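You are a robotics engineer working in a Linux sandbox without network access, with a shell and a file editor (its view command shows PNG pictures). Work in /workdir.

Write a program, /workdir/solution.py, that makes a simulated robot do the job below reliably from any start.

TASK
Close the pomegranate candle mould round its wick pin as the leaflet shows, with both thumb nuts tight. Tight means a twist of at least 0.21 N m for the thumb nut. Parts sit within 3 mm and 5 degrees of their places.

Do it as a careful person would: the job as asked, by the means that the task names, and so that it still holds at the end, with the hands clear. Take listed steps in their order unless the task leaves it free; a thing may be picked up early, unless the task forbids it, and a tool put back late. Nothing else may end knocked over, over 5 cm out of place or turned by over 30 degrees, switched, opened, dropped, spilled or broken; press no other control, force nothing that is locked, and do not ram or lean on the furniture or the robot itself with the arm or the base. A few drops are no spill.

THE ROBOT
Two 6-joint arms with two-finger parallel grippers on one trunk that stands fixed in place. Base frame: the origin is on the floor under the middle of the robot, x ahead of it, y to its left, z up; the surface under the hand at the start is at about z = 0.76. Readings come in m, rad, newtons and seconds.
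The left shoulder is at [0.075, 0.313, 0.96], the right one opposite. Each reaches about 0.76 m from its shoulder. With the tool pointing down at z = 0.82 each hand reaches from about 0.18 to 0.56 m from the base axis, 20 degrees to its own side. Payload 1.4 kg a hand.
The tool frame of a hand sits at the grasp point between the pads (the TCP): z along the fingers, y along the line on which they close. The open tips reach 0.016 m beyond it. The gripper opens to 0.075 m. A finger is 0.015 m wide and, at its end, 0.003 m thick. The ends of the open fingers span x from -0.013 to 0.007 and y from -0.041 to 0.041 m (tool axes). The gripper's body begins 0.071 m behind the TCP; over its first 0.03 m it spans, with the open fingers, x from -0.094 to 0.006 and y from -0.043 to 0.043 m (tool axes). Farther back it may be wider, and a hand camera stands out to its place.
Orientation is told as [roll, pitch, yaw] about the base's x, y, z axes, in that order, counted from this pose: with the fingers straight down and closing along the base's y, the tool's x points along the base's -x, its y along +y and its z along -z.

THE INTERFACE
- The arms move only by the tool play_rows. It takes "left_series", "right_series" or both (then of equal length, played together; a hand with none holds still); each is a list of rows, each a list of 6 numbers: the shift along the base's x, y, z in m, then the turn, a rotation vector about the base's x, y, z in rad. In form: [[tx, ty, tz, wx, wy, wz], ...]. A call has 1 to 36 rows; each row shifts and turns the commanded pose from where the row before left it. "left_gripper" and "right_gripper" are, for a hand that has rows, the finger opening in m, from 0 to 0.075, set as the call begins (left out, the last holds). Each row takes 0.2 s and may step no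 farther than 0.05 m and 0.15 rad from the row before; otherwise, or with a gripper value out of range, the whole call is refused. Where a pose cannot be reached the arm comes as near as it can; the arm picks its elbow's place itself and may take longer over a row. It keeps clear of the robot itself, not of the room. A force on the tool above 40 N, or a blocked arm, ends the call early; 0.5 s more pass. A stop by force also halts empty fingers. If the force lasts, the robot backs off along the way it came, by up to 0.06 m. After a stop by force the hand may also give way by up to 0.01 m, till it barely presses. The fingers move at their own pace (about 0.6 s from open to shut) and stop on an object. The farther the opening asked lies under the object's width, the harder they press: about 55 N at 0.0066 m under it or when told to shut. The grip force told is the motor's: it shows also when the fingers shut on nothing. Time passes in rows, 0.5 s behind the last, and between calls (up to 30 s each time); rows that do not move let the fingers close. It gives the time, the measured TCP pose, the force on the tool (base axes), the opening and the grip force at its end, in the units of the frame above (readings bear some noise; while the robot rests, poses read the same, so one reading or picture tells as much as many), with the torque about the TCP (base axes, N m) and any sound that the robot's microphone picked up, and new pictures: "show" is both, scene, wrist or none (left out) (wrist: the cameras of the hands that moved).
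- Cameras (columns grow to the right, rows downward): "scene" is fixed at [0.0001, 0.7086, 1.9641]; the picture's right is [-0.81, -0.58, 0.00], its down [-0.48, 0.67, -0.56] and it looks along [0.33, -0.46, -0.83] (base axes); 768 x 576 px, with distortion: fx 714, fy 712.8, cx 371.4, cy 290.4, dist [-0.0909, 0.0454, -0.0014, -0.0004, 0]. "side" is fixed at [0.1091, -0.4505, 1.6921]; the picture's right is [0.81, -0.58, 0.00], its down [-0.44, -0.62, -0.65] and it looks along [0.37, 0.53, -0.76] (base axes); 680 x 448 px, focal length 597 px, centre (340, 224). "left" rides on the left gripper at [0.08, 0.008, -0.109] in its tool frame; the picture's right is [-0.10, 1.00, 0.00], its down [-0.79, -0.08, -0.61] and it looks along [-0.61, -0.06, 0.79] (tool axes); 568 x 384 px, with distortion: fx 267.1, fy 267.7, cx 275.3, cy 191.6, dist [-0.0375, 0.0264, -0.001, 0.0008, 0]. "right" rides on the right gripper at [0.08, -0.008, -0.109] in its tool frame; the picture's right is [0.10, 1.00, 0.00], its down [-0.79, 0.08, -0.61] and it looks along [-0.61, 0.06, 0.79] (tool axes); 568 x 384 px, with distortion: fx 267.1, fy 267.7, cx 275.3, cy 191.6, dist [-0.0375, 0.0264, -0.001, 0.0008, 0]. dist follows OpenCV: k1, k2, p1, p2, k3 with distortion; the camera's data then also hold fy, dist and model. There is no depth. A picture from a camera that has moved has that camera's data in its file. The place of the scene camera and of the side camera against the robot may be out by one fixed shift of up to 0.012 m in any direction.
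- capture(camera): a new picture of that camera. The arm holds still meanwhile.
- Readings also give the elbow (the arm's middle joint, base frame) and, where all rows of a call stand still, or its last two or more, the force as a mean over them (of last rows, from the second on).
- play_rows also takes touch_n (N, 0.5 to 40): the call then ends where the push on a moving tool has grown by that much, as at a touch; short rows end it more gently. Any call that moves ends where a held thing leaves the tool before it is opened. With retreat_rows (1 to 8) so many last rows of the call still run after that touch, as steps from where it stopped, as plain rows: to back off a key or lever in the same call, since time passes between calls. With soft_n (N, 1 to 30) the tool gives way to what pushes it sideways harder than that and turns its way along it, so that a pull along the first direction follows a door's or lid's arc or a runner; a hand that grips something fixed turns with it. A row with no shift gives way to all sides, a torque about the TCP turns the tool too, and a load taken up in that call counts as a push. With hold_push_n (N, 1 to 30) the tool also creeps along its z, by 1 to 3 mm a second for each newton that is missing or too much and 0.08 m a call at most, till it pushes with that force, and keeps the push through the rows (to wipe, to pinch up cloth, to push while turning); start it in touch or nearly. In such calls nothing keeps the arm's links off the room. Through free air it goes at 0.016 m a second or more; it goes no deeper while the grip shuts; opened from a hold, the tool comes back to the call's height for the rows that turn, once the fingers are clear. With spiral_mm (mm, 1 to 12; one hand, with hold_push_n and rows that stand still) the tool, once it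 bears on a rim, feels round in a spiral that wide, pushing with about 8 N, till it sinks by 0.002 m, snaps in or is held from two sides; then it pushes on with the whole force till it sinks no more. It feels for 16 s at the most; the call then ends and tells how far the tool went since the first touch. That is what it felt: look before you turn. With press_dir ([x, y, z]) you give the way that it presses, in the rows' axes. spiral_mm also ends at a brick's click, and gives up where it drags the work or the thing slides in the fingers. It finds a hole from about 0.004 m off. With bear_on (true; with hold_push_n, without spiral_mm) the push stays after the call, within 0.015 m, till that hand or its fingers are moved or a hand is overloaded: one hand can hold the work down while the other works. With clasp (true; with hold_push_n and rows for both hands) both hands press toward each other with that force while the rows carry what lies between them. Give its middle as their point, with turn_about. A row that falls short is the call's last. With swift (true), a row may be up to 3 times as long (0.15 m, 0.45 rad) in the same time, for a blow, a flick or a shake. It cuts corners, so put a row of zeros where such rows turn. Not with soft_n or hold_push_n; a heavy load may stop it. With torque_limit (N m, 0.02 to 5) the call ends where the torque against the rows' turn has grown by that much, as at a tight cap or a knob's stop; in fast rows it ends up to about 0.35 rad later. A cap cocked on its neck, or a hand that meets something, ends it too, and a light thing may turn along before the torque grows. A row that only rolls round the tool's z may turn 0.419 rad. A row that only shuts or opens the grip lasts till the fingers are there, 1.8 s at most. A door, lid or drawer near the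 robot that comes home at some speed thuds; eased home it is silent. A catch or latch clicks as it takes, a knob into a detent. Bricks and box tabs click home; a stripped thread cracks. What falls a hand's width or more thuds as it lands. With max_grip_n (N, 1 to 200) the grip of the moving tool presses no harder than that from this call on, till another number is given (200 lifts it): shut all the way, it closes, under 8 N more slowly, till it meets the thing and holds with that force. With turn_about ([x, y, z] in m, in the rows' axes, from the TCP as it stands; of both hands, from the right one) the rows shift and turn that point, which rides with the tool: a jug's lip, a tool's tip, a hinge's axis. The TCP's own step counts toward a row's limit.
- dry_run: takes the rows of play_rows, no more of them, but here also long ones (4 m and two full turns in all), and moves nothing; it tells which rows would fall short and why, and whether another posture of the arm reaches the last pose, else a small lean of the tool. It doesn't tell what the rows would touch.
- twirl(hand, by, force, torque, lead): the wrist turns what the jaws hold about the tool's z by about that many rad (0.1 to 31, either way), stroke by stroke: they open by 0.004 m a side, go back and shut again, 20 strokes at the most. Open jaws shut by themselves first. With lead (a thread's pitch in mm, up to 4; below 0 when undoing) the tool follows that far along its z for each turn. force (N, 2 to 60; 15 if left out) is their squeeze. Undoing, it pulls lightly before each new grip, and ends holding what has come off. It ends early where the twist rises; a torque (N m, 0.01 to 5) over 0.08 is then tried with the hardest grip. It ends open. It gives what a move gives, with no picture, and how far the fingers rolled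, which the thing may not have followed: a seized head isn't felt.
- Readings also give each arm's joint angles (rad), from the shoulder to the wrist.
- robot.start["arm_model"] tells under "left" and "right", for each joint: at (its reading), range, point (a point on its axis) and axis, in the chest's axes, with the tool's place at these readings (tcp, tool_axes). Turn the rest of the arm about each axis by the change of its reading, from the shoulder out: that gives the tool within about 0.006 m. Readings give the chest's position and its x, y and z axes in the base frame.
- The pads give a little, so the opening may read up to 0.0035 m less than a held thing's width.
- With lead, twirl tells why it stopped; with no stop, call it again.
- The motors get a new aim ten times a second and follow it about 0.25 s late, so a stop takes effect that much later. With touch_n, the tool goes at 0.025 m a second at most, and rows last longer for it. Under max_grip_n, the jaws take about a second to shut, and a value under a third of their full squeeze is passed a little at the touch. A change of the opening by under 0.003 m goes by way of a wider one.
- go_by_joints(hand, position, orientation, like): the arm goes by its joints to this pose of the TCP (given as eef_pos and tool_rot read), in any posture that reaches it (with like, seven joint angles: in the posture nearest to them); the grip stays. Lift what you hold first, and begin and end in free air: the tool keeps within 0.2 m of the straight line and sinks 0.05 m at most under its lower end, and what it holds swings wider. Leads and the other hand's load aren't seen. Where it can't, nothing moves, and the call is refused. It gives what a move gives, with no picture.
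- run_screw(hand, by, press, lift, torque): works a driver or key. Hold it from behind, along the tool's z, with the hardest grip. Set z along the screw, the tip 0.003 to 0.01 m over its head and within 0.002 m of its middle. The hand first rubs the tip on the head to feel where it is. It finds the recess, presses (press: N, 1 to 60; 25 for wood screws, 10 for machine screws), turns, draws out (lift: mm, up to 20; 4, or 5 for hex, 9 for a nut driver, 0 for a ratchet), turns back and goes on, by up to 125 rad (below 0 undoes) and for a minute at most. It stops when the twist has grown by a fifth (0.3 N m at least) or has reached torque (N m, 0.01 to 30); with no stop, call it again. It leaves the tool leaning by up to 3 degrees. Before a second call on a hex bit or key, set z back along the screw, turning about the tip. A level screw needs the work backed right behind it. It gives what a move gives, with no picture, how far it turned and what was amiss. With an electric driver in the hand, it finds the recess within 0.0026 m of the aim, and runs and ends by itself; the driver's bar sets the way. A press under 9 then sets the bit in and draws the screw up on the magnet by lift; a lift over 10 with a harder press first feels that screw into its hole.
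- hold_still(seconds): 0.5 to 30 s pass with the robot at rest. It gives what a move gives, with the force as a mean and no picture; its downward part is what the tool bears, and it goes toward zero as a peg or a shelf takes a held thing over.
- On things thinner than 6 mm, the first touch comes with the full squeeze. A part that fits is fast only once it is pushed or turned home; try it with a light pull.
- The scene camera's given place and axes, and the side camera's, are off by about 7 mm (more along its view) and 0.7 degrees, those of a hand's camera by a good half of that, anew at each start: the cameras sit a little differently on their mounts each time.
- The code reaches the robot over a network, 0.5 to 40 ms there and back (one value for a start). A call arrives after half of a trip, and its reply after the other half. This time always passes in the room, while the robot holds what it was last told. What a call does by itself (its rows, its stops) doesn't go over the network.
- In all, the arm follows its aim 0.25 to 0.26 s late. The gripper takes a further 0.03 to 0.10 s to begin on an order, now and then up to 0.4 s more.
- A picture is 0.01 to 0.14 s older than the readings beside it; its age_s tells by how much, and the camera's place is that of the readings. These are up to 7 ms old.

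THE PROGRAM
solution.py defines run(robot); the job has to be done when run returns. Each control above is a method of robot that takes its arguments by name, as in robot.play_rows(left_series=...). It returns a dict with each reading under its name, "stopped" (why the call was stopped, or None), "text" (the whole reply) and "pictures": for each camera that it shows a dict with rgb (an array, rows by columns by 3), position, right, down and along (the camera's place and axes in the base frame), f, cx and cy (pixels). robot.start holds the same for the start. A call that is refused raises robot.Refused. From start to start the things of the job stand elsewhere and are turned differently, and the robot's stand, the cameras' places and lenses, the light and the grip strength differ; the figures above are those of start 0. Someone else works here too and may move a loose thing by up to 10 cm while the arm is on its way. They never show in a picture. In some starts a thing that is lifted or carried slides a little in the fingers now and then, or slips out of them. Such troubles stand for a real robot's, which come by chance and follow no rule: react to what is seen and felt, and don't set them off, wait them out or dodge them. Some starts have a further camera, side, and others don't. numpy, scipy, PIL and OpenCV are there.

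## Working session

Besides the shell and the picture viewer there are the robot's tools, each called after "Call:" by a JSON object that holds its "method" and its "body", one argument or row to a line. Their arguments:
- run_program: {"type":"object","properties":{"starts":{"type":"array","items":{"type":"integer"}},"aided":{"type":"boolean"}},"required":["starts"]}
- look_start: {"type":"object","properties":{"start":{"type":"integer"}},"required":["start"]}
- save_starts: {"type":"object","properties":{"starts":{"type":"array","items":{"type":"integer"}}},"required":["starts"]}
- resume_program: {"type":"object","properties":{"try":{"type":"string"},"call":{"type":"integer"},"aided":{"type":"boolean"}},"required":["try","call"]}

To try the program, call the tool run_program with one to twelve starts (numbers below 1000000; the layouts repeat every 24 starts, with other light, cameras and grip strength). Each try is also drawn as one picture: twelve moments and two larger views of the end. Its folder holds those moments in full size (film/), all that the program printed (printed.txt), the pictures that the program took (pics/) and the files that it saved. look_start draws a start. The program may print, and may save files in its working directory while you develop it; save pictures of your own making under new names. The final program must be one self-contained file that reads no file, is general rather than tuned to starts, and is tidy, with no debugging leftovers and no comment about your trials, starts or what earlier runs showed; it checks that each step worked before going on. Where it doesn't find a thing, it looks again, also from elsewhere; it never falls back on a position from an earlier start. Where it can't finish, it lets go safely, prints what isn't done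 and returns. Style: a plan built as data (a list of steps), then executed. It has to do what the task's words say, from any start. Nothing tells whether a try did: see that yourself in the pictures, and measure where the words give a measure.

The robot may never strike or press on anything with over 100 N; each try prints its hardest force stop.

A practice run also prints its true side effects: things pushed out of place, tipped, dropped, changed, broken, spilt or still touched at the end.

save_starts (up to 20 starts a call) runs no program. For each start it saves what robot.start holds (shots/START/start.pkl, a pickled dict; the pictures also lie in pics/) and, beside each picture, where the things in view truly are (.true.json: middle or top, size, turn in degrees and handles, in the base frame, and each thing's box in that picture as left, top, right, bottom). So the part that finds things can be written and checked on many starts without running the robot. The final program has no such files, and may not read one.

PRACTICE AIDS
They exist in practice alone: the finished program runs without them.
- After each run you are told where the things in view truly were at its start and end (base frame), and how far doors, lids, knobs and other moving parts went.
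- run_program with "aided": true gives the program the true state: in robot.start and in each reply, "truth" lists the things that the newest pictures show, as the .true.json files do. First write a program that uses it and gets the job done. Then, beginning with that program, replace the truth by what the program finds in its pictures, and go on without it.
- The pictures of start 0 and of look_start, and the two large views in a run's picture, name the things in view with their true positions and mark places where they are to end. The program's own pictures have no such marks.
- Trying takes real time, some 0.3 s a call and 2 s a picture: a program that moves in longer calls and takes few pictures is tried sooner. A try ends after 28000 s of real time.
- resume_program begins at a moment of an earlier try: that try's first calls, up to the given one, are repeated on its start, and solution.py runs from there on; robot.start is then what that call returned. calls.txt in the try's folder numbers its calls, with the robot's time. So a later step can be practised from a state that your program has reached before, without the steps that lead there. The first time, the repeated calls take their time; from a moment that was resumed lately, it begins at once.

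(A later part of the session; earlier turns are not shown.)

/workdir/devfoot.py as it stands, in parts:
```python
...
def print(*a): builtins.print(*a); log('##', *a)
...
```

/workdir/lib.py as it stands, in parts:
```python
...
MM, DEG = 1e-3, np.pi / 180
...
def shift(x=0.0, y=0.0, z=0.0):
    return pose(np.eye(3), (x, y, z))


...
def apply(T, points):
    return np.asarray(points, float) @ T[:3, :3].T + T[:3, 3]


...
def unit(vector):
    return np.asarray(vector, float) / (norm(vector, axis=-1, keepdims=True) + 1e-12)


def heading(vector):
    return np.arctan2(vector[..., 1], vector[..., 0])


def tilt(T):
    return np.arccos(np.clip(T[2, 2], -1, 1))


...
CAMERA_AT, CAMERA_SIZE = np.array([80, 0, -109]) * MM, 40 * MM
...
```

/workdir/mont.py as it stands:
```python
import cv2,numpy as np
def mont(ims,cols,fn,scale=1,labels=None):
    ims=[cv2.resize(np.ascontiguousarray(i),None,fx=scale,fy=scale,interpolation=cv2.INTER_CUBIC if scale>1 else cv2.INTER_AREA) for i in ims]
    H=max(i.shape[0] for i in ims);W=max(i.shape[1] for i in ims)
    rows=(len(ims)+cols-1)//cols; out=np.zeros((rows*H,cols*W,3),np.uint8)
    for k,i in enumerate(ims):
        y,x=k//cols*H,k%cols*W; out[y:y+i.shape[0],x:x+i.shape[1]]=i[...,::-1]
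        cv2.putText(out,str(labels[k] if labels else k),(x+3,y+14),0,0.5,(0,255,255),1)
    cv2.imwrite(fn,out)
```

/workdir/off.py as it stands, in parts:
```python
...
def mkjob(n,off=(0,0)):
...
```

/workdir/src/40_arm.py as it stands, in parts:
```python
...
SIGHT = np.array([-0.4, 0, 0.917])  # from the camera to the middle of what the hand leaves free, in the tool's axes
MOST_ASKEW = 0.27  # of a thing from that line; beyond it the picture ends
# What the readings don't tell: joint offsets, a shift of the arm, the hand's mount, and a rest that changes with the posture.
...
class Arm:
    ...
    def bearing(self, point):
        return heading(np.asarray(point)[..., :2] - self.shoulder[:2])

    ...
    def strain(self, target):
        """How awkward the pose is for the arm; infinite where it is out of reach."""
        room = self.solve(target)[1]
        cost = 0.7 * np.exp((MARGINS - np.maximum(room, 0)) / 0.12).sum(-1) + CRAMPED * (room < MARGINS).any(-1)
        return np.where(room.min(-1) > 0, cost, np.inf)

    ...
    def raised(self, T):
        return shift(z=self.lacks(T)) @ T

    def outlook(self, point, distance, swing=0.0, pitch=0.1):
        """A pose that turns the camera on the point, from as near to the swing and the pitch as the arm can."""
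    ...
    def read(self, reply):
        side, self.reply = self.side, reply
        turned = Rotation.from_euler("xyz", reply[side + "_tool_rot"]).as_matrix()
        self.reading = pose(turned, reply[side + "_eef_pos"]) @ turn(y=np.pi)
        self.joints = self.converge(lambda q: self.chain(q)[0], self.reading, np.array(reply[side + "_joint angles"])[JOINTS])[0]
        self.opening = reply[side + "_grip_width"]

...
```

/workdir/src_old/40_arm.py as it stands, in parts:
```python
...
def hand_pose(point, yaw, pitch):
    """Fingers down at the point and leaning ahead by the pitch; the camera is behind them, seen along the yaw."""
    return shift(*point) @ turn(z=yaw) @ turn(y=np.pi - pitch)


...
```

View /workdir/v/a.png

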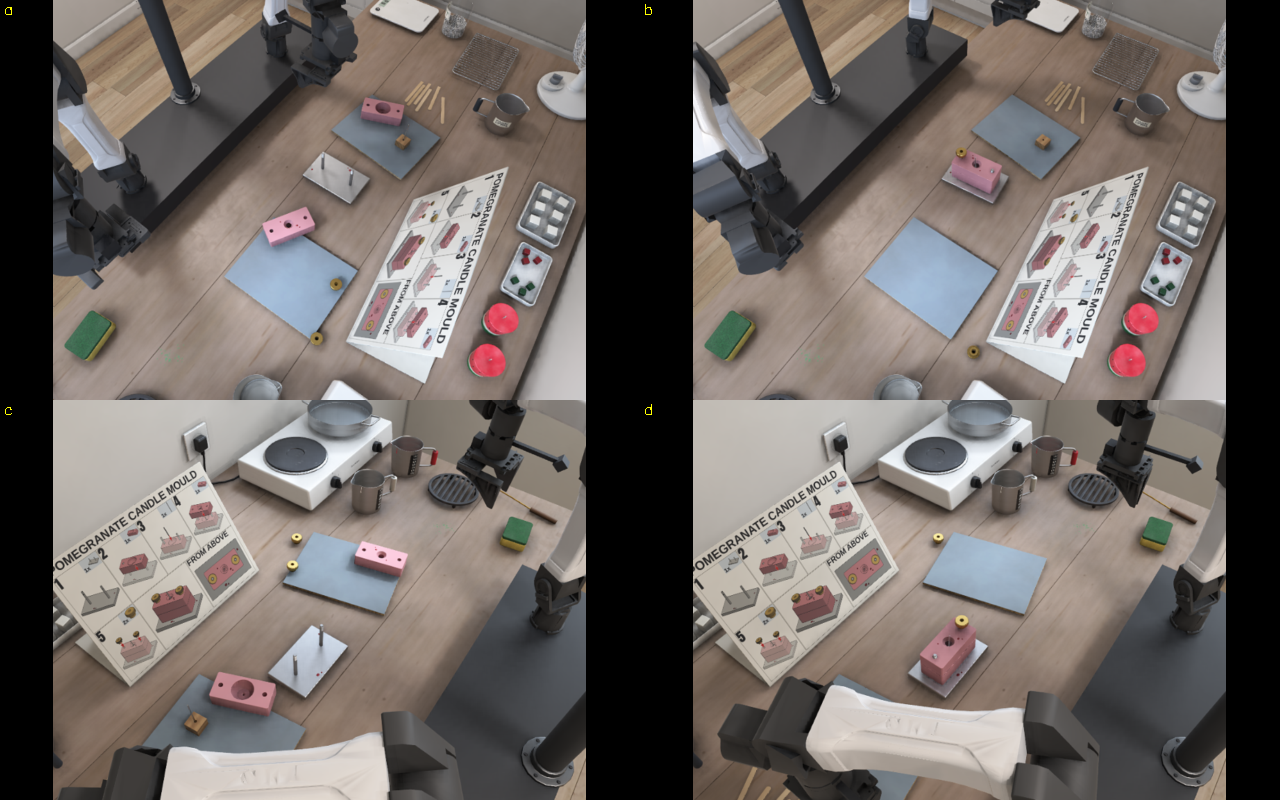

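```bash
cd /workdir; cat > t5.py <<'EOF'
import importlib.util,sys
from off import *
job=mkjob(0); arm=job.right
src=open('src_v7/40_arm.py').read()
def old(self, point, distance, swing=0.0, pitch=0.1):
        options, costs = [], []
        for share, more, farther in product((1, 0.6, 0.2), np.arange(-0.6, 0.8, 0.1), (0, 0.1)):
            T = hand_pose((0, 0, 0), self.bearing(point) + swing * share, pitch + more)
            options.append(self.raised(shift(*(point - apply(T, CAMERA_AT + (distance + farther) * SIGHT))) @ T))
            costs.append(max(3 * more, -12 * more) - 3 * share + 100 * farther)
        return options[np.argmin(self.strain(np.array(options)) + costs)]
def d(T,p):
    v=apply(inv(T), p) - CAMERA_AT; w=T[:3,:3]@v
    return 'pitch%5.2f d%.2f off%.2f el%.2f sw%5.2f st%4.1f'%(np.pi-tilt(T),norm(v),np.arccos(unit(v)@SIGHT),np.arccos(-unit(w)[2]),heading(w)-arm.bearing(p),arm.strain(T))
for p in [(.3,-.1,.77),(.5,-.2,.77),(.62,-.1,.77),(.694,-.266,.77),(.73,0,.77)]:
    p=np.array(p)
    for a in [(.17,0,.1),(.17,.7,.5),(.17,-.7,.5),(.3,.7,.1)]:
        t=time.time(); T=arm.outlook(p,*a)
        print(p[:2]/MM,a,'|',d(old(arm,p,*a),p),'|',d(T,p),'%.2f'%(time.time()-t))
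EOF
python3 t5.py; sh mk.sh
```

```text
[ 300. -100.] (0.17, 0, 0.1) | pitch 0.10 d0.24 off0.15 el0.36 sw 0.00 st 0.0 | pitch 0.10 d0.24 off0.15 el0.36 sw 0.00 st 0.0 0.11
[ 300. -100.] (0.17, 0.7, 0.5) | pitch 0.50 d0.22 off0.27 el0.64 sw 0.70 st 0.3 | pitch 0.50 d0.22 off0.27 el0.64 sw 0.70 st 0.3 0.11
[ 300. -100.] (0.17, -0.7, 0.5) | pitch 0.50 d0.22 off0.27 el0.64 sw-0.70 st 0.3 | pitch 0.50 d0.22 off0.27 el0.64 sw-0.70 st 0.3 0.10
[ 300. -100.] (0.3, 0.7, 0.1) | pitch 0.10 d0.30 offnan el0.51 sw 0.70 st 0.1 | pitch 0.10 d0.30 offnan el0.51 sw 0.70 st 0.1 0.20
[ 500. -200.] (0.17, 0, 0.1) | pitch 0.10 d0.24 off0.15 el0.36 sw 0.00 st 0.3 | pitch 0.10 d0.24 off0.15 el0.36 sw 0.00 st 0.3 0.13
[ 500. -200.] (0.17, 0.7, 0.5) | pitch 0.50 d0.22 off0.27 el0.64 sw 0.70 st 0.0 | pitch 0.50 d0.22 off0.27 el0.64 sw 0.70 st 0.0 0.12
[ 500. -200.] (0.17, -0.7, 0.5) | pitch 0.50 d0.22 off0.27 el0.64 sw-0.70 st 0.0 | pitch 0.50 d0.22 off0.27 el0.64 sw-0.70 st 0.0 0.12
[ 500. -200.] (0.3, 0.7, 0.1) | pitch 0.10 d0.30 offnan el0.51 sw 0.70 st 0.1 | pitch 0.10 d0.30 offnan el0.51 sw 0.70 st 0.1 0.14
[ 620. -100.] (0.17, 0, 0.1) | pitch 0.60 d0.22 off0.30 el0.71 sw-0.00 st 0.1 | pitch 0.50 d0.25 off0.14 el0.77 sw 0.00 st 0.0 0.14
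[ 620. -100.] (0.17, 0.7, 0.5) | pitch 0.70 d0.22 off0.33 el0.78 sw 0.70 st 0.1 | pitch 0.60 d0.25 off0.17 el0.84 sw 0.70 st 0.1 0.13
[ 620. -100.] (0.17, -0.7, 0.5) | pitch 0.70 d0.22 off0.33 el0.78 sw-0.70 st 0.1 | pitch 0.60 d0.25 off0.17 el0.84 sw-0.70 st 0.1 0.12
[ 620. -100.] (0.3, 0.7, 0.1) | pitch 0.50 d0.30 offnan el0.91 sw 0.70 st 0.0 | pitch 0.50 d0.30 offnan el0.91 sw 0.70 st 0.0 0.12
[ 694. -266.] (0.17, 0, 0.1) | pitch 0.70 d0.22 off0.33 el0.78 sw-0.00 st 0.2 | pitch 0.60 d0.25 off0.17 el0.84 sw 0.00 st 0.1 0.11
[ 694. -266.] (0.17, 0.7, 0.5) | pitch 0.90 d0.22 off0.46 el0.85 sw 0.70 st 0.2 | pitch 0.80 d0.25 off0.25 el0.96 sw 0.70 st 0.1 0.08
[ 694. -266.] (0.17, -0.7, 0.5) | pitch 0.90 d0.22 off0.46 el0.85 sw-0.70 st 0.2 | pitch 0.80 d0.25 off0.25 el0.96 sw-0.70 st 0.1 0.10
[ 694. -266.] (0.3, 0.7, 0.1) | pitch 0.60 d0.30 offnan el0.99 sw 0.70 st 0.1 | pitch 0.60 d0.30 offnan el0.99 sw 0.70 st 0.1 0.18
[730.   0.] (0.17, 0, 0.1) | pitch 0.80 d0.29 off0.16 el1.05 sw 0.00 st 0.0 | pitch 0.80 d0.29 off0.16 el1.05 sw 0.00 st 0.0 0.32
[730.   0.] (0.17, 0.7, 0.5) | pitch 1.20 d0.22 off0.75 el0.86 sw 0.42 st 0.5 | pitch 0.90 d0.30 off0.25 el1.06 sw 0.42 st 0.0 0.17
[730.   0.] (0.17, -0.7, 0.5) | pitch 1.20 d0.22 off0.75 el0.86 sw-0.42 st 0.6 | pitch 0.90 d0.30 off0.25 el1.06 sw-0.42 st 0.0 0.13
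[730.   0.] (0.3, 0.7, 0.1) | pitch 0.80 d0.32 off0.11 el1.09 sw 0.42 st 0.0 | pitch 0.80 d0.32 off0.11 el1.09 sw 0.42 st 0.0 0.20/workdir/t5.py:14: RuntimeWarning: invalid value encountered in arccos
  return 'pitch%5.2f d%.2f off%.2f el%.2f sw%5.2f st%4.1f'%(np.pi-tilt(T),norm(v),np.arccos(unit(v)@SIGHT),np.arccos(-unit(w)[2]),heading(w)-arm.bearing(p),arm.strain(T))
```

```bash
cd /workdir; sed -i 's/^MOST_ASKEW = 0.27 /MOST_ASKEW = 0.28 /' src/40_arm.py; sh mk.sh
```

```text
(no output)
```

Call:
{"method": "run_program", "body": {
  "starts": [241,246],
  "aided": true
}}

```text
start 241: the program ran to its end; ended at 1258 s after 667 calls; force stops 0; side effects: none; picture: runs/035_start241/film.png
truly, at the start (base frame, m): mould clamp plate middle [0.447, 0.057, 0.803], turned 179.0 degrees; lower mould half middle [0.437, 0.326, 0.786], turned 20.0 degrees; wick pin middle [0.543, 0.264, 0.816], turned -98.0 degrees; upper mould half middle [0.435, -0.146, 0.784], turned 59.0 degrees; thumb nut middle [0.649, -0.332, 0.769], turned -65.0 degrees; thumb nut middle [0.617, -0.204, 0.778], turned 155.0 degrees; sponge middle [0.225, -0.63, 0.776]; lower mould board middle [0.483, 0.272, 0.775], turned -98.0 degrees; candle snuffer middle [0.257, -0.77, 0.775], turned 174.0 degrees; trivet middle [0.45, -0.71, 0.769], turned -85.0 degrees; upper mould board middle [0.51, -0.24, 0.764], turned -90.0 degrees; steel wax pitcher middle [0.613, -0.526, 0.808], turned 60.0 degrees; craft stick middle [0.483, 0.474, 0.761], turned -92.0 degrees
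truly, at the end (base frame, m): mould clamp plate middle [0.447, 0.058, 0.803], turned 179.0 degrees; lower mould half middle [0.448, 0.058, 0.791], turned -1.0 degrees; wick pin middle [0.449, 0.06, 0.818], turned -129.0 degrees; upper mould half middle [0.448, 0.058, 0.823], turned 179.0 degrees; thumb nut middle [0.493, 0.057, 0.847], turned -156.0 degrees; thumb nut middle [0.401, 0.058, 0.847], turned 54.0 degrees; sponge middle [0.225, -0.63, 0.776]; craft stick middle [0.47, 0.485, 0.761], turned -92.0 degrees; craft stick middle [0.483, 0.474, 0.761], turned -92.0 degrees; craft stick middle [0.497, 0.491, 0.761], turned -90.0 degrees; craft stick middle [0.512, 0.469, 0.761], turned -88.0 degrees; lower mould board middle [0.483, 0.272, 0.775], turned -98.0 degrees; craft stick middle [0.537, 0.497, 0.761], turned -81.0 degrees; upper mould board middle [0.51, -0.24, 0.764], turned -90.0 degrees; craft stick middle [0.582, 0.465, 0.761], turned -66.0 degrees; trivet middle [0.45, -0.71, 0.769], turned -85.0 degrees
truly, parts that move: kitchen scale tare button slides from 0 (shut) to 2 (open) mm: -0 at the start, -0 to -0 on the way, -0 at the end; left hot plate heat dial turns from 210 (shut) to 0 (open) degrees: 210 at the start, 210 to 210 on the way, 210 at the end
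The wick pin stands within 2.3 degrees of upright.
   put aside upper mould half
To start the first thumb nut: the thumb nut slipped out of the fingers.
The thumb nut holds against 0.39 N m.
The thumb nut holds against 0.42 N m.
The thumb nut holds against 0.49 N m.
The wick pin stands within 3.0 degrees of upright.
The mould is closed and both thumb nuts are tight.
23:43:51 calls 667 pics 102 real 2387s (moves 2227, pics 72)

start 246: the program ran to its end; ended at 1332 s after 690 calls; force stops 0; side effects: none; picture: runs/035_start246/film.png
truly, at the start (base frame, m): mould clamp plate middle [0.442, 0.024, 0.803], turned -90.0 degrees; lower mould half middle [0.494, 0.176, 0.786], turned 23.0 degrees; wick pin middle [0.528, 0.28, 0.816], turned -83.0 degrees; upper mould half middle [0.47, -0.32, 0.784], turned 14.0 degrees; thumb nut middle [0.635, -0.172, 0.778], turned -7.0 degrees; thumb nut middle [0.694, -0.266, 0.769], turned -121.0 degrees; sponge middle [0.225, -0.63, 0.776]; craft stick middle [0.47, 0.485, 0.761], turned -92.0 degrees; craft stick middle [0.482, 0.474, 0.761], turned -91.0 degrees; craft stick middle [0.497, 0.491, 0.761], turned -90.0 degrees; craft stick middle [0.512, 0.469, 0.761], turned -88.0 degrees; craft stick middle [0.537, 0.497, 0.761], turned -81.0 degrees; lower mould board middle [0.468, 0.271, 0.775], turned -82.0 degrees; trivet middle [0.45, -0.71, 0.769], turned -85.0 degrees; candle snuffer middle [0.258, -0.77, 0.775], turned 174.0 degrees; upper mould board middle [0.526, -0.249, 0.764], turned -77.0 degrees
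truly, at the end (base frame, m): mould clamp plate middle [0.443, 0.024, 0.803], turned -90.0 degrees; lower mould half middle [0.443, 0.025, 0.791], turned -90.0 degrees; wick pin middle [0.443, 0.024, 0.818], turned -120.0 degrees; upper mould half middle [0.443, 0.024, 0.823], turned -90.0 degrees; thumb nut middle [0.443, 0.07, 0.847], turned -113.0 degrees; thumb nut middle [0.442, -0.022, 0.847], turned -125.0 degrees; craft stick middle [0.47, 0.485, 0.761], turned -92.0 degrees; sponge middle [0.225, -0.63, 0.776]; craft stick middle [0.482, 0.474, 0.761], turned -91.0 degrees; craft stick middle [0.497, 0.491, 0.761], turned -90.0 degrees; lower mould board middle [0.468, 0.271, 0.775], turned -82.0 degrees; craft stick middle [0.512, 0.469, 0.761], turned -88.0 degrees; craft stick middle [0.537, 0.497, 0.761], turned -81.0 degrees; craft stick middle [0.582, 0.465, 0.761], turned -66.0 degrees; upper mould board middle [0.526, -0.249, 0.764], turned -77.0 degrees; trivet middle [0.45, -0.71, 0.769], turned -85.0 degrees
truly, parts that move: kitchen scale tare button slides from 0 (shut) to 2 (open) mm: -0 at the start, -0 to -0 on the way, -0 at the end; left hot plate heat dial turns from 210 (shut) to 0 (open) degrees: 210 at the start, 210 to 210 on the way, 210 at the end
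The wick pin stands within 3.1 degrees of upright.
   put aside upper mould half
   put aside thumb nut
The thumb nut holds against 0.46 N m.
The thumb nut holds against 0.43 N m.
The thumb nut holds against 0.42 N m.
The wick pin stands within 1.6 degrees of upright.
The mould is closed and both thumb nuts are tight.
23:45:14 calls 690 pics 105 real 2471s (moves 2306, pics 75)
```

```bash
cd /workdir; uptime; awk '/== STEP start the first/,/== STEP tighten the first/' runs/035_start241/log.txt | cut -c1-170 | grep -v "^\[[0-9]*\]     rec" | head -150
```

```text
 23:54:43 up 10:56,  0 users,  load average: 0.00, 0.03, 0.06
[231] == STEP start the first thumb nut 612s
[231]  grasp thumb nut right lean30 [-4.7 -0.8 21.2] (0, 0.045) 1.7s
[235]  look r [ 620.8 -197.8  852.7]
[235]     thumb nut m0.79 s1.00 [-0.7  0.7 -0.4  0.7  0.  -0.7] sur0.5 err[10.   7.4 -2.8] tilt 0.7/0
[236]   line z828.0 T lag[ 0.5  0.1  0.5 -0.1 -0.3 -0. ] F[-1.9  0.2  1.8] Tz0.03 w45.2 e52
[238]  look r [ 623.  -197.2  828. ]
[238]     thumb nut m0.79 s1.00 [-0.   0.3 -0.4  0.1 -0.8  0.1] sur1.1 err[ 9.9  7.4 -3.1] tilt 0.4/0
[239]   line z805.7 T lag[-0.2 -0.5 -1.5 -0.1  0.  -0.1] F[ 1.1 -0.5  0.3] Tz0.01 w45.2 e55
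[241]  look r [ 622.  -197.7  805.6]
[241]     thumb nut m0.76 s1.00 [ 0.2 -0.2  0.2  0.5 -1.2 -2. ] sur1.2 err[ 9.9  7.3 -3. ] tilt 0.3/0
[242]   line z795.3 T lag[ 1.2  0.2  1.  -0.1  0.1 -0.1] F[0.8 0.3 0.8] Tz-0.02 w45.2 e56
[244]   line z785.5 T lag[-0.6 -0.5 -1.7  0.  -0.1  0.1] F[0.6 0.5 0.3] Tz-0.04 w45.2 e59
[245]   grip w25.9
[246]   line z807.3  lag[-1.7 -1.2 -4.9  0.  -0.  -0. ] F[ 0.4 -0.1 -2.2] Tz-0.01 w25.9 e57
[247]    STOP stopped in row 9 (right hand): the held thing left the tool; the commanded pose is now the measured one
[248] ## To start the first thumb nut: the thumb nut slipped out of the fingers.
[251]  look r [ 535.6 -212.3  905. ]
[254]  look r [ 615.8 -196.   894. ]
[254]     thumb nut m0.76 s1.00 [-0.   0.  -0.  -1.5  0.4  0. ] sur0.4 err[10.2  8.5 -2.5] tilt 1.0/0
[254]  grasp thumb nut right lean30 [-4.7 -0.8 21.2] (0, 0.045) 1.8s
[257]  look r [ 622.3 -196.4  854.2]
[257]     thumb nut m0.79 s1.00 [-0.1 -0.1 -0.9  0.7 -0.5 -2. ] sur0.6 err[10.   8.2 -3.4] tilt 0.6/0
[258]   line z825.9 T lag[-1.4  0.2 -1.  -0.4  0.3 -0. ] F[-3.7 -1.2 -0.6] Tz0.02 w44.3 e53
[260]  look r [ 620.9 -197.3  825.9]
[260]     thumb nut m0.80 s1.00 [-0.2  0.5  0.2  0.3 -0.3 -1.4] sur0.9 err[ 9.8  8.5 -3.3] tilt 0.3/0
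[261]   line z807.3 T lag[ 0.2 -0.5  0.4 -0.3  0.  -0.1] F[-2.7  0.4  0.4] Tz-0.03 w44.3 e55
[263]  look r [ 622.5 -197.7  807.3]
[263]     thumb nut m0.79 s1.00 [ 0.4 -0.5  0.2  0.4 -0.8 -0.5] sur1.7 err[ 9.9  8.2 -3.1] tilt 0.5/0
[264]   line z793.6 T lag[ 1.3 -0.1 -0.5  0.  -0.2 -0. ] F[-5.2 -1.3  0. ] Tz-0.01 w44.3 e58
[266]   line z787.3 T lag[-0.6 -1.8  0.2  0.1 -0.2 -0.1] F[ 0.5 -0.3  0.3] Tz-0.02 w44.3 e59
[267]   grip w26.1
[268]   line z807.3  lag[-2.  -1.1 -4.8  0.   0.1  0. ] F[ 0.6 -0.2 -2.2] Tz-0.01 w26.1 e58
[271]  look r [ 621.  -197.4  902.5]
[271]     held m0.75 [-0.9  0.   0.  -0.  -1.7  0. ] w26.1 err[10.5  9.6 -2. ] tilt 2.0/0
[274]  look r [349.2  77.4 902.9]
[274]     held m0.79 [-0.7  0.1 -0.3 -0.1 -1.1  0. ] w26.1 err[8.  3.8 0.3] tilt 1.0/3
[274]     clamp pla m0.69 s0.51 [-0.  -0.3 -0.7  0.2 -0.8  0.3] sur2.0 err[ 7.9  7.  -0.5] tilt 0.0/0
[274]     upper mou m0.70 s1.00 [-1.4 -0.1 -0.2 -0.2  0.5  0. ] sur2.1 err[8.5 7.9 0.1] tilt 0.2/0
[277]   line z882.0 T lag[ 0.1  0.4 -1.5  0.1  0.1  0.1] F[ 0.6 -1.6  1.1] Tz-0.04 w26.1 e75
[279]  look r [406.8  58.7 881.9]
[279]     held m0.79 [-0.6  0.  -0.4 -0.1 -1.2  0. ] w26.1 err[ 6.8  5.2 -0.6] tilt 0.2/2
[279]     clamp pla m0.77 s0.65 [ 0.7 -0.2 -1.9  0.9 -0.4 -0.1] sur3.1 err[ 7.8  7.1 -0.5] tilt 0.0/0
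[279]     upper mou m0.73 s0.99 [ 0.7  0.8  0.4 -0.1 -0.   0.3] sur1.9 err[8.1 7.4 0.3] tilt 0.3/0
[280]   line z874.0 T lag[-0.4  0.1 -0.4  0.2 -0.   0.1] F[0.3 0.4 0. ] Tz-0.03 w26.1 e77
[282]   line z869.1 T lag[-0.1  0.7  0.6  0.2 -0.   0.2] F[-0.5  0.6  0.5] Tz0.03 w26.1 e77
[283]   line z864.7  lag[-1.  -0.8  4.3 -0.1  0.3 -0. ] F[-0.4  0.1  9.7] Tz-0.02 w26.1 e78
[283]  touch [0. 0.] [-1.2  0.5  6.3] entry 7
[284]   line z864.7  lag[-0.5  0.4  4.3 -0.3  0.3  1.1] F[-3.3 -3.9  6. ] Tz0.03 w26.1 e71
[285]   line z866.6  lag[-0.2  0.4 -1.8 -0.3  0.3  0.6] F[-1.2 -0.9 -2. ] Tz0.03 w26.1 e71
[287]   line z867.3  lag[-0.4  1.  -5.1 -0.4  0.5  0.5] F[-1.6 -3.1 -9.1] Tz0.04 w26.1 e70
[289]   line z865.9  lag[ 0.2 -0.2  0.5 -0.2  0.3  0.5] F[2.1 4.3 3.3] Tz-0.04 w26.1 e71
[289]  resists True
[295]  look r [407.7  58.1 900.2]
[295]     clamp pla m0.76 s0.48 [-0.8  0.5  0.3  1.2 -1.2  0.1] sur2.5 err[ 7.6  7.3 -0.5] tilt 0.0/0
[295]     upper mou m0.77 s1.00 [-0.1  0.4  0.1 -0.2 -0.2 -0.2] sur1.5 err[8.  6.7 0.3] tilt 0.3/0
[295]     thumb nut m0.70 s1.00 [-1.8 -0.6  0.7 -0.  -1.2 -2.9] sur1.6 err[7.3 5.8 0.2] tilt 1.0/0
[295]  confirm thumb nut True (array([46.3,  0.2, 84.3]), 'tilt1.0')
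[295] == STEP start the second thumb nut 802s
[295]  grasp thumb nut right lean35 [-5.4  0.  20.8] (0, 0.045) 1.3s
[299]  look r [ 657.8 -321.6  847.4]
[299]     thumb nut m0.62 s1.00 [ 0.8 -0.8 -1.2 -1.3  0.1 -2.4] sur0.8 err[12.5  8.2 -2.7] tilt 2.2/3
[300]   line z817.0 T lag[-1.5  1.3 -1.2  0.2  0.7  0.1] F[-3.5  0.6  0.1] Tz0.03 w44.8 e45
[302]  look r [ 655. -322.  817.]
[302]     thumb nut m0.61 s1.00 [-3.   1.3  1.8 -0.9  1.  -0.2] sur4.1 err[12.2  9.3 -2.1] tilt 2.5/3
[303]   line z799.1 T lag[ 0.8 -0.8  0.3  0.1 -0.2 -0.3] F[-0.2 -1.6  1.8] Tz0.02 w44.8 e48
[306]  look r [ 656.3 -322.7  798.1]
[306]     thumb nut m0.64 s1.00 [-1.1  1.   0.1  0.1 -0.5 -0.3] sur2.7 err[12.1  9.7 -2.2] tilt 2.2/3
[307]   line z785.9 T lag[ 0.1 -0.2  0.2  0.   0.3 -0.2] F[-3.1 -0.3  0.6] Tz0.01 w44.8 e49
[309]   line z779.1 T lag[ 0.5  0.7  0.4 -0.2 -0.1 -0.3] F[ 0.7 -0.5  0.3] Tz0.00 w44.8 e51
[310]   grip w26.8
[311]   line z799.8  lag[-0.2  0.5 -3.9 -0.2  0.1 -0.2] F[ 2.5 -0.4 -1.3] Tz0.01 w26.8 e49
[315]  look r [ 649.  -322.3  903. ]
[315]     held m0.73 [-0.7 -0.1  0.1  0.1 -0.7 -0.1] w26.8 err[15.8  9.4 -0.1] tilt 2.4/4
[318]  look r [439.5  76.6 901. ]
[318]     held m0.68 [-0.9  0.1  0.5 -0.1  0.6  0.1] w26.5 err[6.3 6.1 0.8] tilt 1.8/5
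[318]     clamp pla m0.62 s0.25 [ 0.5 -0.4  0.1  0.2 -0.1  0.4] sur1.1 err[ 7.5  7.  -0.5] tilt 0.0/0
[318]     upper mou m0.75 s0.88 [ 0.5 -0.5 -0.7 -0.1 -0.3 -0.1] sur1.9 err[7.9 6.6 0.2] tilt 0.2/0
[321]   line z882.3 T lag[ 0.2 -0.6 -0.6 -0.1  0.  -0.1] F[0.9 1.  0.6] Tz-0.02 w26.5 e53
[323]  look r [498.8  57.7 882.2]
[323]     held m0.70 [-0.9  0.1  0.5 -0.1  0.7  0.1] w26.5 err[6.8 5.6 0.2] tilt 0.2/3
[323]     clamp pla m0.71 s0.27 [ 0.7 -0.5 -0.5  0.1 -0.5  0. ] sur1.5 err[ 7.5  7.  -0.5] tilt 0.1/0
[323]     upper mou m0.72 s0.97 [-0.2  0.  -1.1 -0.2  0.1 -0.1] sur2.4 err[7.8 6.2 0. ] tilt 0.3/0
[324]   line z873.6 T lag[-0.6  1.1 -0.3  0.3 -0.3  0.2] F[-1.9 -0.7 -1.4] Tz-0.01 w26.5 e56
[326]   line z867.2 T lag[ 0.4 -1.5 -0.7 -0.1 -0.1 -0.1] F[2.8 1.9 0.4] Tz-0.01 w26.5 e57
[327]   line z864.1  lag[-1.3 -0.5  4.2  0.   0.2  0.1] F[ 0.  -2.   9.1] Tz0.07 w26.4 e58
[327]  touch [0. 0.] [-0.9  1.1  6.2] entry 7
[328]   line z864.3  lag[-0.8 -0.8  4.5 -0.3 -0.2  0.9] F[-1.4 -2.1  4.2] Tz0.05 w26.4 e54
[329]   line z865.8  lag[-0.9 -0.  -2.1 -0.3  0.1  0.4] F[1.5 2.  1. ] Tz0.06 w26.3 e52
[331]   line z866.4  lag[-1.   0.1 -5.5 -0.3  0.1  0.4] F[-1.5 -2.8 -7.4] Tz0.05 w26.3 e52
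[333]   line z865.0  lag[-1.4  0.   0.1 -0.3 -0.1  0.3] F[ 0.4 -0.7  2.7] Tz0.03 w26.3 e53
[333]  resists True
[339]  look r [495.2  48.7 896.6]
[339]     MISS clamp pla m0.00 s0.00 
[339]     upper mou m0.71 s1.00 [-0.5 -0.1  0.5 -0.   0.1 -0.7] sur2.3 err[7.9 6.3 0. ] tilt 0.3/0
[339]     thumb nut m0.75 s1.00 [-1.3 -0.6  0.4  0.3 -1.7 -1.3] sur1.5 err[7.9 7.4 0.6] tilt 1.4/0
[339]  confirm thumb nut True (array([-46.4,   0.2,  84.7]), 'tilt1.4')
[339] == STEP tighten the first thumb nut 948s
```

```bash
cd /workdir; awk '/== STEP start the second/,/== STEP tighten the first/' runs/035_start246/log.txt | cut -c1-150 | grep -v "^\[[0-9]*\]     rec" | head -70; grep "== STEP" runs/035_start246/log.txt; grep -A45 "== STEP find the parts" runs/035_start246/log.txt | grep -v clamp | cut -c1-150
```

```text
[317] == STEP start the second thumb nut 891s
[317]  grasp thumb nut right lean35 [-5.1 -1.9 20.8] (0, 0.045) 1.5s
[321]  look r [ 636.2 -159.7  853.4]
[321]     thumb nut m0.75 s1.00 [-0.2 -0.6 -0.6 -0.3 -0.5 -1.5] sur0.5 err[ 6.3 13.3 -2.4] tilt 0.8/0
[322]   line z827.5 T lag[ 0.3  0.3  0.1  0.3 -0.  -0.2] F[-3.5 -1.   0. ] Tz0.00 w45.0 e52
[324]  look r [ 636.6 -159.9  827.5]
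[324]     thumb nut m0.80 s1.00 [-0.2  0.4  0.6  0.2 -0.7  0.1] sur1.4 err[ 6.1 13.8 -2. ] tilt 0.6/0
[325]   line z808.4 T lag[-0.2 -0.2  0.6  0.1 -0.   0. ] F[-4.9 -0.5  1.1] Tz0.01 w45.0 e56
[328]  look r [ 636.4 -159.7  807.5]
[328]     thumb nut m0.78 s1.00 [ 0.   0.8  0.1  0.7 -0.5 -0.5] sur1.6 err[ 6.1 14.4 -1.9] tilt 0.2/0
[329]   line z794.2 T lag[-0.5 -0.5 -0.7 -0.2  0.4  0. ] F[-4.3 -1.   0.8] Tz0.00 w45.0 e56
[331]   line z789.1 T lag[ 1.2  0.1  1.2  0.  -0.3  0.1] F[-3.6 -1.3  0.6] Tz0.03 w45.0 e57
[332]   grip w26.6
[333]   line z809.2  lag[-0.1  0.2 -3.7 -0.1 -0.1  0.1] F[ 0.5 -0.4 -1.2] Tz0.01 w26.6 e56
[336]  look r [ 637.3 -159.4  904.2]
[336]     held m0.77 [-0.6 -0.   0.7 -0.1 -1.5  0.1] w26.6 err[ 6.9 14.1 -0.8] tilt 1.7/0
[339]  look r [385.5  93.3 906.3]
[339]     held m0.68 [-0.3 -0.1  0.4  0.  -0.7  0. ] w26.6 err[1.8 8.2 1.2] tilt 1.1/3
[339]     clamp pla m0.74 s0.26 [ 0.1  2.5  0.4  0.4 -0.6  0.1] sur2.0 err[ 3.3 10.5 -0.6] tilt 0.0/0
[339]     upper mou m0.74 s0.45 [-0.3 -0.4 -0.8  0.2  0.6 -0.5] sur1.9 err[ 2.8 10.6 -0.3] tilt 0.4/0
[342]   line z885.7 T lag[ 0.3  0.1  0.7  0.1 -0.   0.1] F[-0.6 -0.4  1. ] Tz-0.03 w26.6 e68
[344]  look r [443.   76.7 885.6]
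[344]     held m0.78 [-0.4 -0.1  0.5 -0.  -1.2  0. ] w26.6 err[-0.4 10.8  0.5] tilt 0.4/1
[344]     clamp pla m0.73 s0.29 [-0.4 -0.6  0.3  0.7 -0.9  0.4] sur3.7 err[ 3.4 10.7 -0.6] tilt 0.0/0
[344]     upper mou m0.67 s0.72 [-0.  -1.6 -0.2 -0.8  0.5  0.4] sur3.8 err[ 2.8 10.7 -0.3] tilt 0.2/0
[345]   line z874.4 T lag[-1.6  0.4 -1.7  0.4  0.1  0.4] F[0.3 1.1 0.1] Tz0.02 w26.6 e70
[347]   line z870.1 T lag[-0.6  0.6  0.1  0.1 -0.   0.2] F[-1.6 -1.4 -0.1] Tz0.02 w26.6 e70
[348]   line z866.3  lag[-0.5 -0.   4.3  0.1  0.1  0.2] F[ 0.4 -0.8  8.8] Tz0.02 w26.6 e71
[348]  touch [0. 0.] [-0.4  0.5  6.3] entry 7
[349]   line z866.3  lag[-0.4 -0.6  4.2 -0.6  0.5 -0. ] F[-4.1 -5.4  5.8] Tz-0.02 w26.6 e60
[350]   line z867.9  lag[-0.9  0.3 -2.2 -0.6  0.6 -0.1] F[-1.2 -4.  -1.2] Tz0.02 w26.6 e59
[352]   line z868.8  lag[-0.7  0.1 -5.3 -0.5  0.4 -0. ] F[ 0.6 -1.6 -4.8] Tz0.00 w26.6 e60
[354]   line z867.2  lag[-0.8 -0.2  0.1 -0.6  0.3 -0. ] F[-2.2 -4.4  1.6] Tz0.01 w26.6 e60
[354]  resists True
[360]  look r [443.7  69.9 898.5]
[360]     clamp pla m0.86 s0.22 [ 0.2  0.8 -0.2  0.2 -0.1  0.1] sur1.0 err[ 3.5 10.7 -0.6] tilt 0.0/0
[360]     upper mou m0.73 s0.62 [ 0.6  0.3  1.  -0.8  0.6 -0. ] sur2.7 err[ 2.8 10.9 -0.3] tilt 0.1/0
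[360]     thumb nut m0.75 s1.00 [-0.4 -0.2  0.3  0.6 -0.6  0. ] sur0.6 err[ 2.3 10.9  0.9] tilt 0.6/0
[360]  confirm thumb nut True (array([-46.1,  -0. ,  84.9]), 'tilt0.6')
[360] == STEP tighten the first thumb nut 1023s
[0] == STEP measure the left hand 0s
[1] == STEP measure the right hand 1s
[2] == STEP get the left arm's bearings 2s
[20] == STEP get the right arm's bearings 35s
[39] == STEP find the parts 69s
[76] == STEP put the lower half over the studs 148s
[119] == STEP stand the wick pin in the lower half 293s
[164] == STEP close the mould with the upper half 407s
[239] == STEP start the first thumb nut 634s
[317] == STEP start the second thumb nut 891s
[360] == STEP tighten the first thumb nut 1023s
[477] == STEP tighten the second thumb nut 1764s
[597] == STEP make sure that the first thumb nut is still tight 2315s
[626] == STEP leave the wick pin upright 2371s
[689] == STEP take the hands away 2467s
[39] == STEP find the parts 69s
[43]  look l [472.3 273.  921.3]
[43]     rec pink [488.6 183.2] low0:0.84 upp0:0.53 1.1s
[46]  look l [486.9 190.2 891. ]
[46]     rec pink [490.1 184.8] low0:0.83 upp0:0.54 1.1s
[46]     lower mou m0.83 s1.00 [-0.1  0.  -0.   0.7 -0.1 -0. ] sur0.2 err[-0.3 13.2 -0.2] tilt 0.6/0
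[46]     rec yellow [522.4 493.5] pin0:0.00 thu0:0.00 thu62:0.00 thu90:0.00 thu180:0.00 0.6s
[46]     rec yellow [563.7 473.9] pin0:0.00 thu0:0.00 thu62:0.00 thu90:0.00 thu180:0.00 0.8s
[46]     rec yellow [526.2 293.9] pin0:0.81 thu0:0.00 thu62:0.53 thu90:0.00 thu180:0.00 0.5s
[49]  look l [527.2 294.7 892.4]
[49]     rec yellow [524.2 291.5] pin0:0.82 thu0:0.29 thu62:0.00 thu90:0.00 thu180:0.00 0.6s
[49]     pin holde m0.82 s1.00 [-0.1  0.  -0.  -0.6 -1.3 -0. ] sur0.4 err[-4.5 11.8 -2.2] tilt 1.2/1
[52]  look l [475.1 273.4 918.3]
[52]     rec yellow [522.9 491.6] pin0:0.00 thu0:0.00 thu62:0.00 thu90:0.00 thu180:0.00 0.6s
[52]     rec yellow [564.1 471.9] pin0:0.00 thu0:0.00 thu62:0.00 thu90:0.00 thu180:0.00 0.7s
[56]  look r [ 485.5 -271.   915.7]
[56]     rec pink [ 491.1 -311.9] low0:0.53 upp0:0.85 1.4s
[59]  look r [ 475.4 -308.   893.5]
[59]     rec pink [ 470.8 -314.6] low0:0.61 upp0:0.84 1.1s
[59]     upper mou m0.84 s0.98 [-0.  -0.  -0.  -0.3  0.2 -0. ] sur0.1 err[10.   9.  -0.7] tilt 0.4/0
[59]     rec yellow [ 696.  -252.1] pin0:0.53 thu0:0.67 thu62:0.52 thu90:0.48 thu180:0.36 0.5s
[62]  look r [ 641.5 -256.8  892.5]
[62]     rec yellow [ 692.3 -251.2] pin0:0.00 thu0:0.73 thu62:0.49 thu90:0.48 thu180:0.39 0.6s
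[62]     thumb nut m0.73 s1.00 [-0.1 -0.1 -0.1  0.2  1.  -0. ] sur0.3 err[ 7.8 15.6 -2.5] tilt 0.7/0
[66]  look l [473.5 272.7 922.4]
[66]     rec yellow [521.9 492.9] pin0:0.00 thu0:0.00 thu62:0.00 thu90:0.00 thu180:0.00 0.5s
[66]     rec yellow [563.  473.5] pin0:0.00 thu0:0.00 thu62:0.00 thu90:0.00 thu180:0.00 1.0s
[70]  look r [ 487.9 -273.3  916.9]
[73]  look r [ 532.7 -116.   896. ]
[73]     rec yellow [ 646.4 -159.9] pin0:0.36 thu0:0.77 thu62:0.56 thu90:0.54 thu180:0.42 1.1s
[76]  look r [ 624.4 -162.7  890.7]
[76]     rec yellow [ 642.7 -157.2] pin0:0.00 thu0:0.76 thu62:0.50 thu90:0.51 thu180:0.38 0.5s
[76]     thumb nut m0.76 s1.00 [-0.  -0.  -0.  -0.6  0.8  0. ] sur0.3 err[ 6.7 14.2 -1.8] tilt 0.8/0
[76] == STEP put the lower half over the studs 148s
[76]  grasp lower mould half left lean15 [ 0.  0. 30.] (0, 0.07500000000000001) 1.5s
[81]  look l [493.1 188.  864.3]
[81]     lower mou m0.85 s0.96 [-1.  -1.6 -0.7 -0.1 -0.2  0.1] sur0.9 err[-0.5 11.7 -0.8] tilt 0.6/0
[82]   line z838.5 T lag[ 0.6  1.3  0.3  0.  -0.1 -0.1] F[-1.7 -0.1  0.4] Tz-0.01 w75.1 e81
[84]  look l [494.1 188.8 838.5]
[84]     lower mou m0.84 s0.98 [ 0.2 -0.7 -0.  -0.1 -0.2 -0. ] sur1.4 err[-0.2 11.5 -0.8] tilt 0.6/0
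[85]   line z817.8 T lag[-0.4 -1.4 -0.5 -0.  -0.  -0.2] F[-0.3  0.4  1. ] Tz-0.02 w75.1 e83
[87]  look l [493.3 185.9 817.7]
[87]     lower mou m0.82 s1.00 [-0.9 -0.8 -0.4  0.  -0.2 -0.1] sur3.2 err[-0.3 11.2 -0.9] tilt 0.4/0
[88]   line z806.4 T lag[-0.1  0.7  1.4  0.  -0.3  0.6] F[-0.8  0.1  1.1] Tz-0.02 w75.1 e85
[90]   line z797.0 T lag[ 0.6  0.5 -1.   0.2  0.2  0.3] F[0.3 0.7 1. ] Tz0.01 w75.1 e84
[91]   grip w58.0
```

```bash
cd /workdir; python3 - <<'EOF'
import cv2,glob,json,numpy as np
from mont import mont
fs=sorted(glob.glob('runs/034_start241/pics/*_right.png'),key=lambda f:int(f.split('/')[-1].split('_')[0]))
sel=[f for f in fs if 255<=int(f.split('/')[-1].split('_')[0])<=740]
print([f.split('/')[-1][:-10] for f in sel])
EOF
grep -c . runs/034_start241/calls.txt; head -3 runs/034_start241/calls.txt
```

```text
['267', '270', '273', '282', '285', '290', '307', '325', '342', '359', '376', '393', '410', '426', '443', '460', '479', '482', '487', '504', '521', '537', '554', '571', '587', '604', '620', '637', '654', '685', '688']
1032
1 0.1 s capture
2 0.4 s capture
3 3.5 s play_rows
```

```bash
cd /workdir; python3 - <<'EOF'
import cv2,glob,json,numpy as np
from mont import mont
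sel=['273', '282', '285', '290', '307', '325', '342', '460', '482', '487', '504', '654']
ims=[]
for s in sel:
    im=cv2.imread(f'runs/034_start241/pics/{s}_right.png')[::-1,::-1,::-1]
    ims.append(cv2.resize(im[150:384,150:450].copy(),None,fx=1.3,fy=1.3,interpolation=cv2.INTER_CUBIC))
mont(ims,4,'v/a.png',1,sel)
EOF
```

```text
(no output)
```

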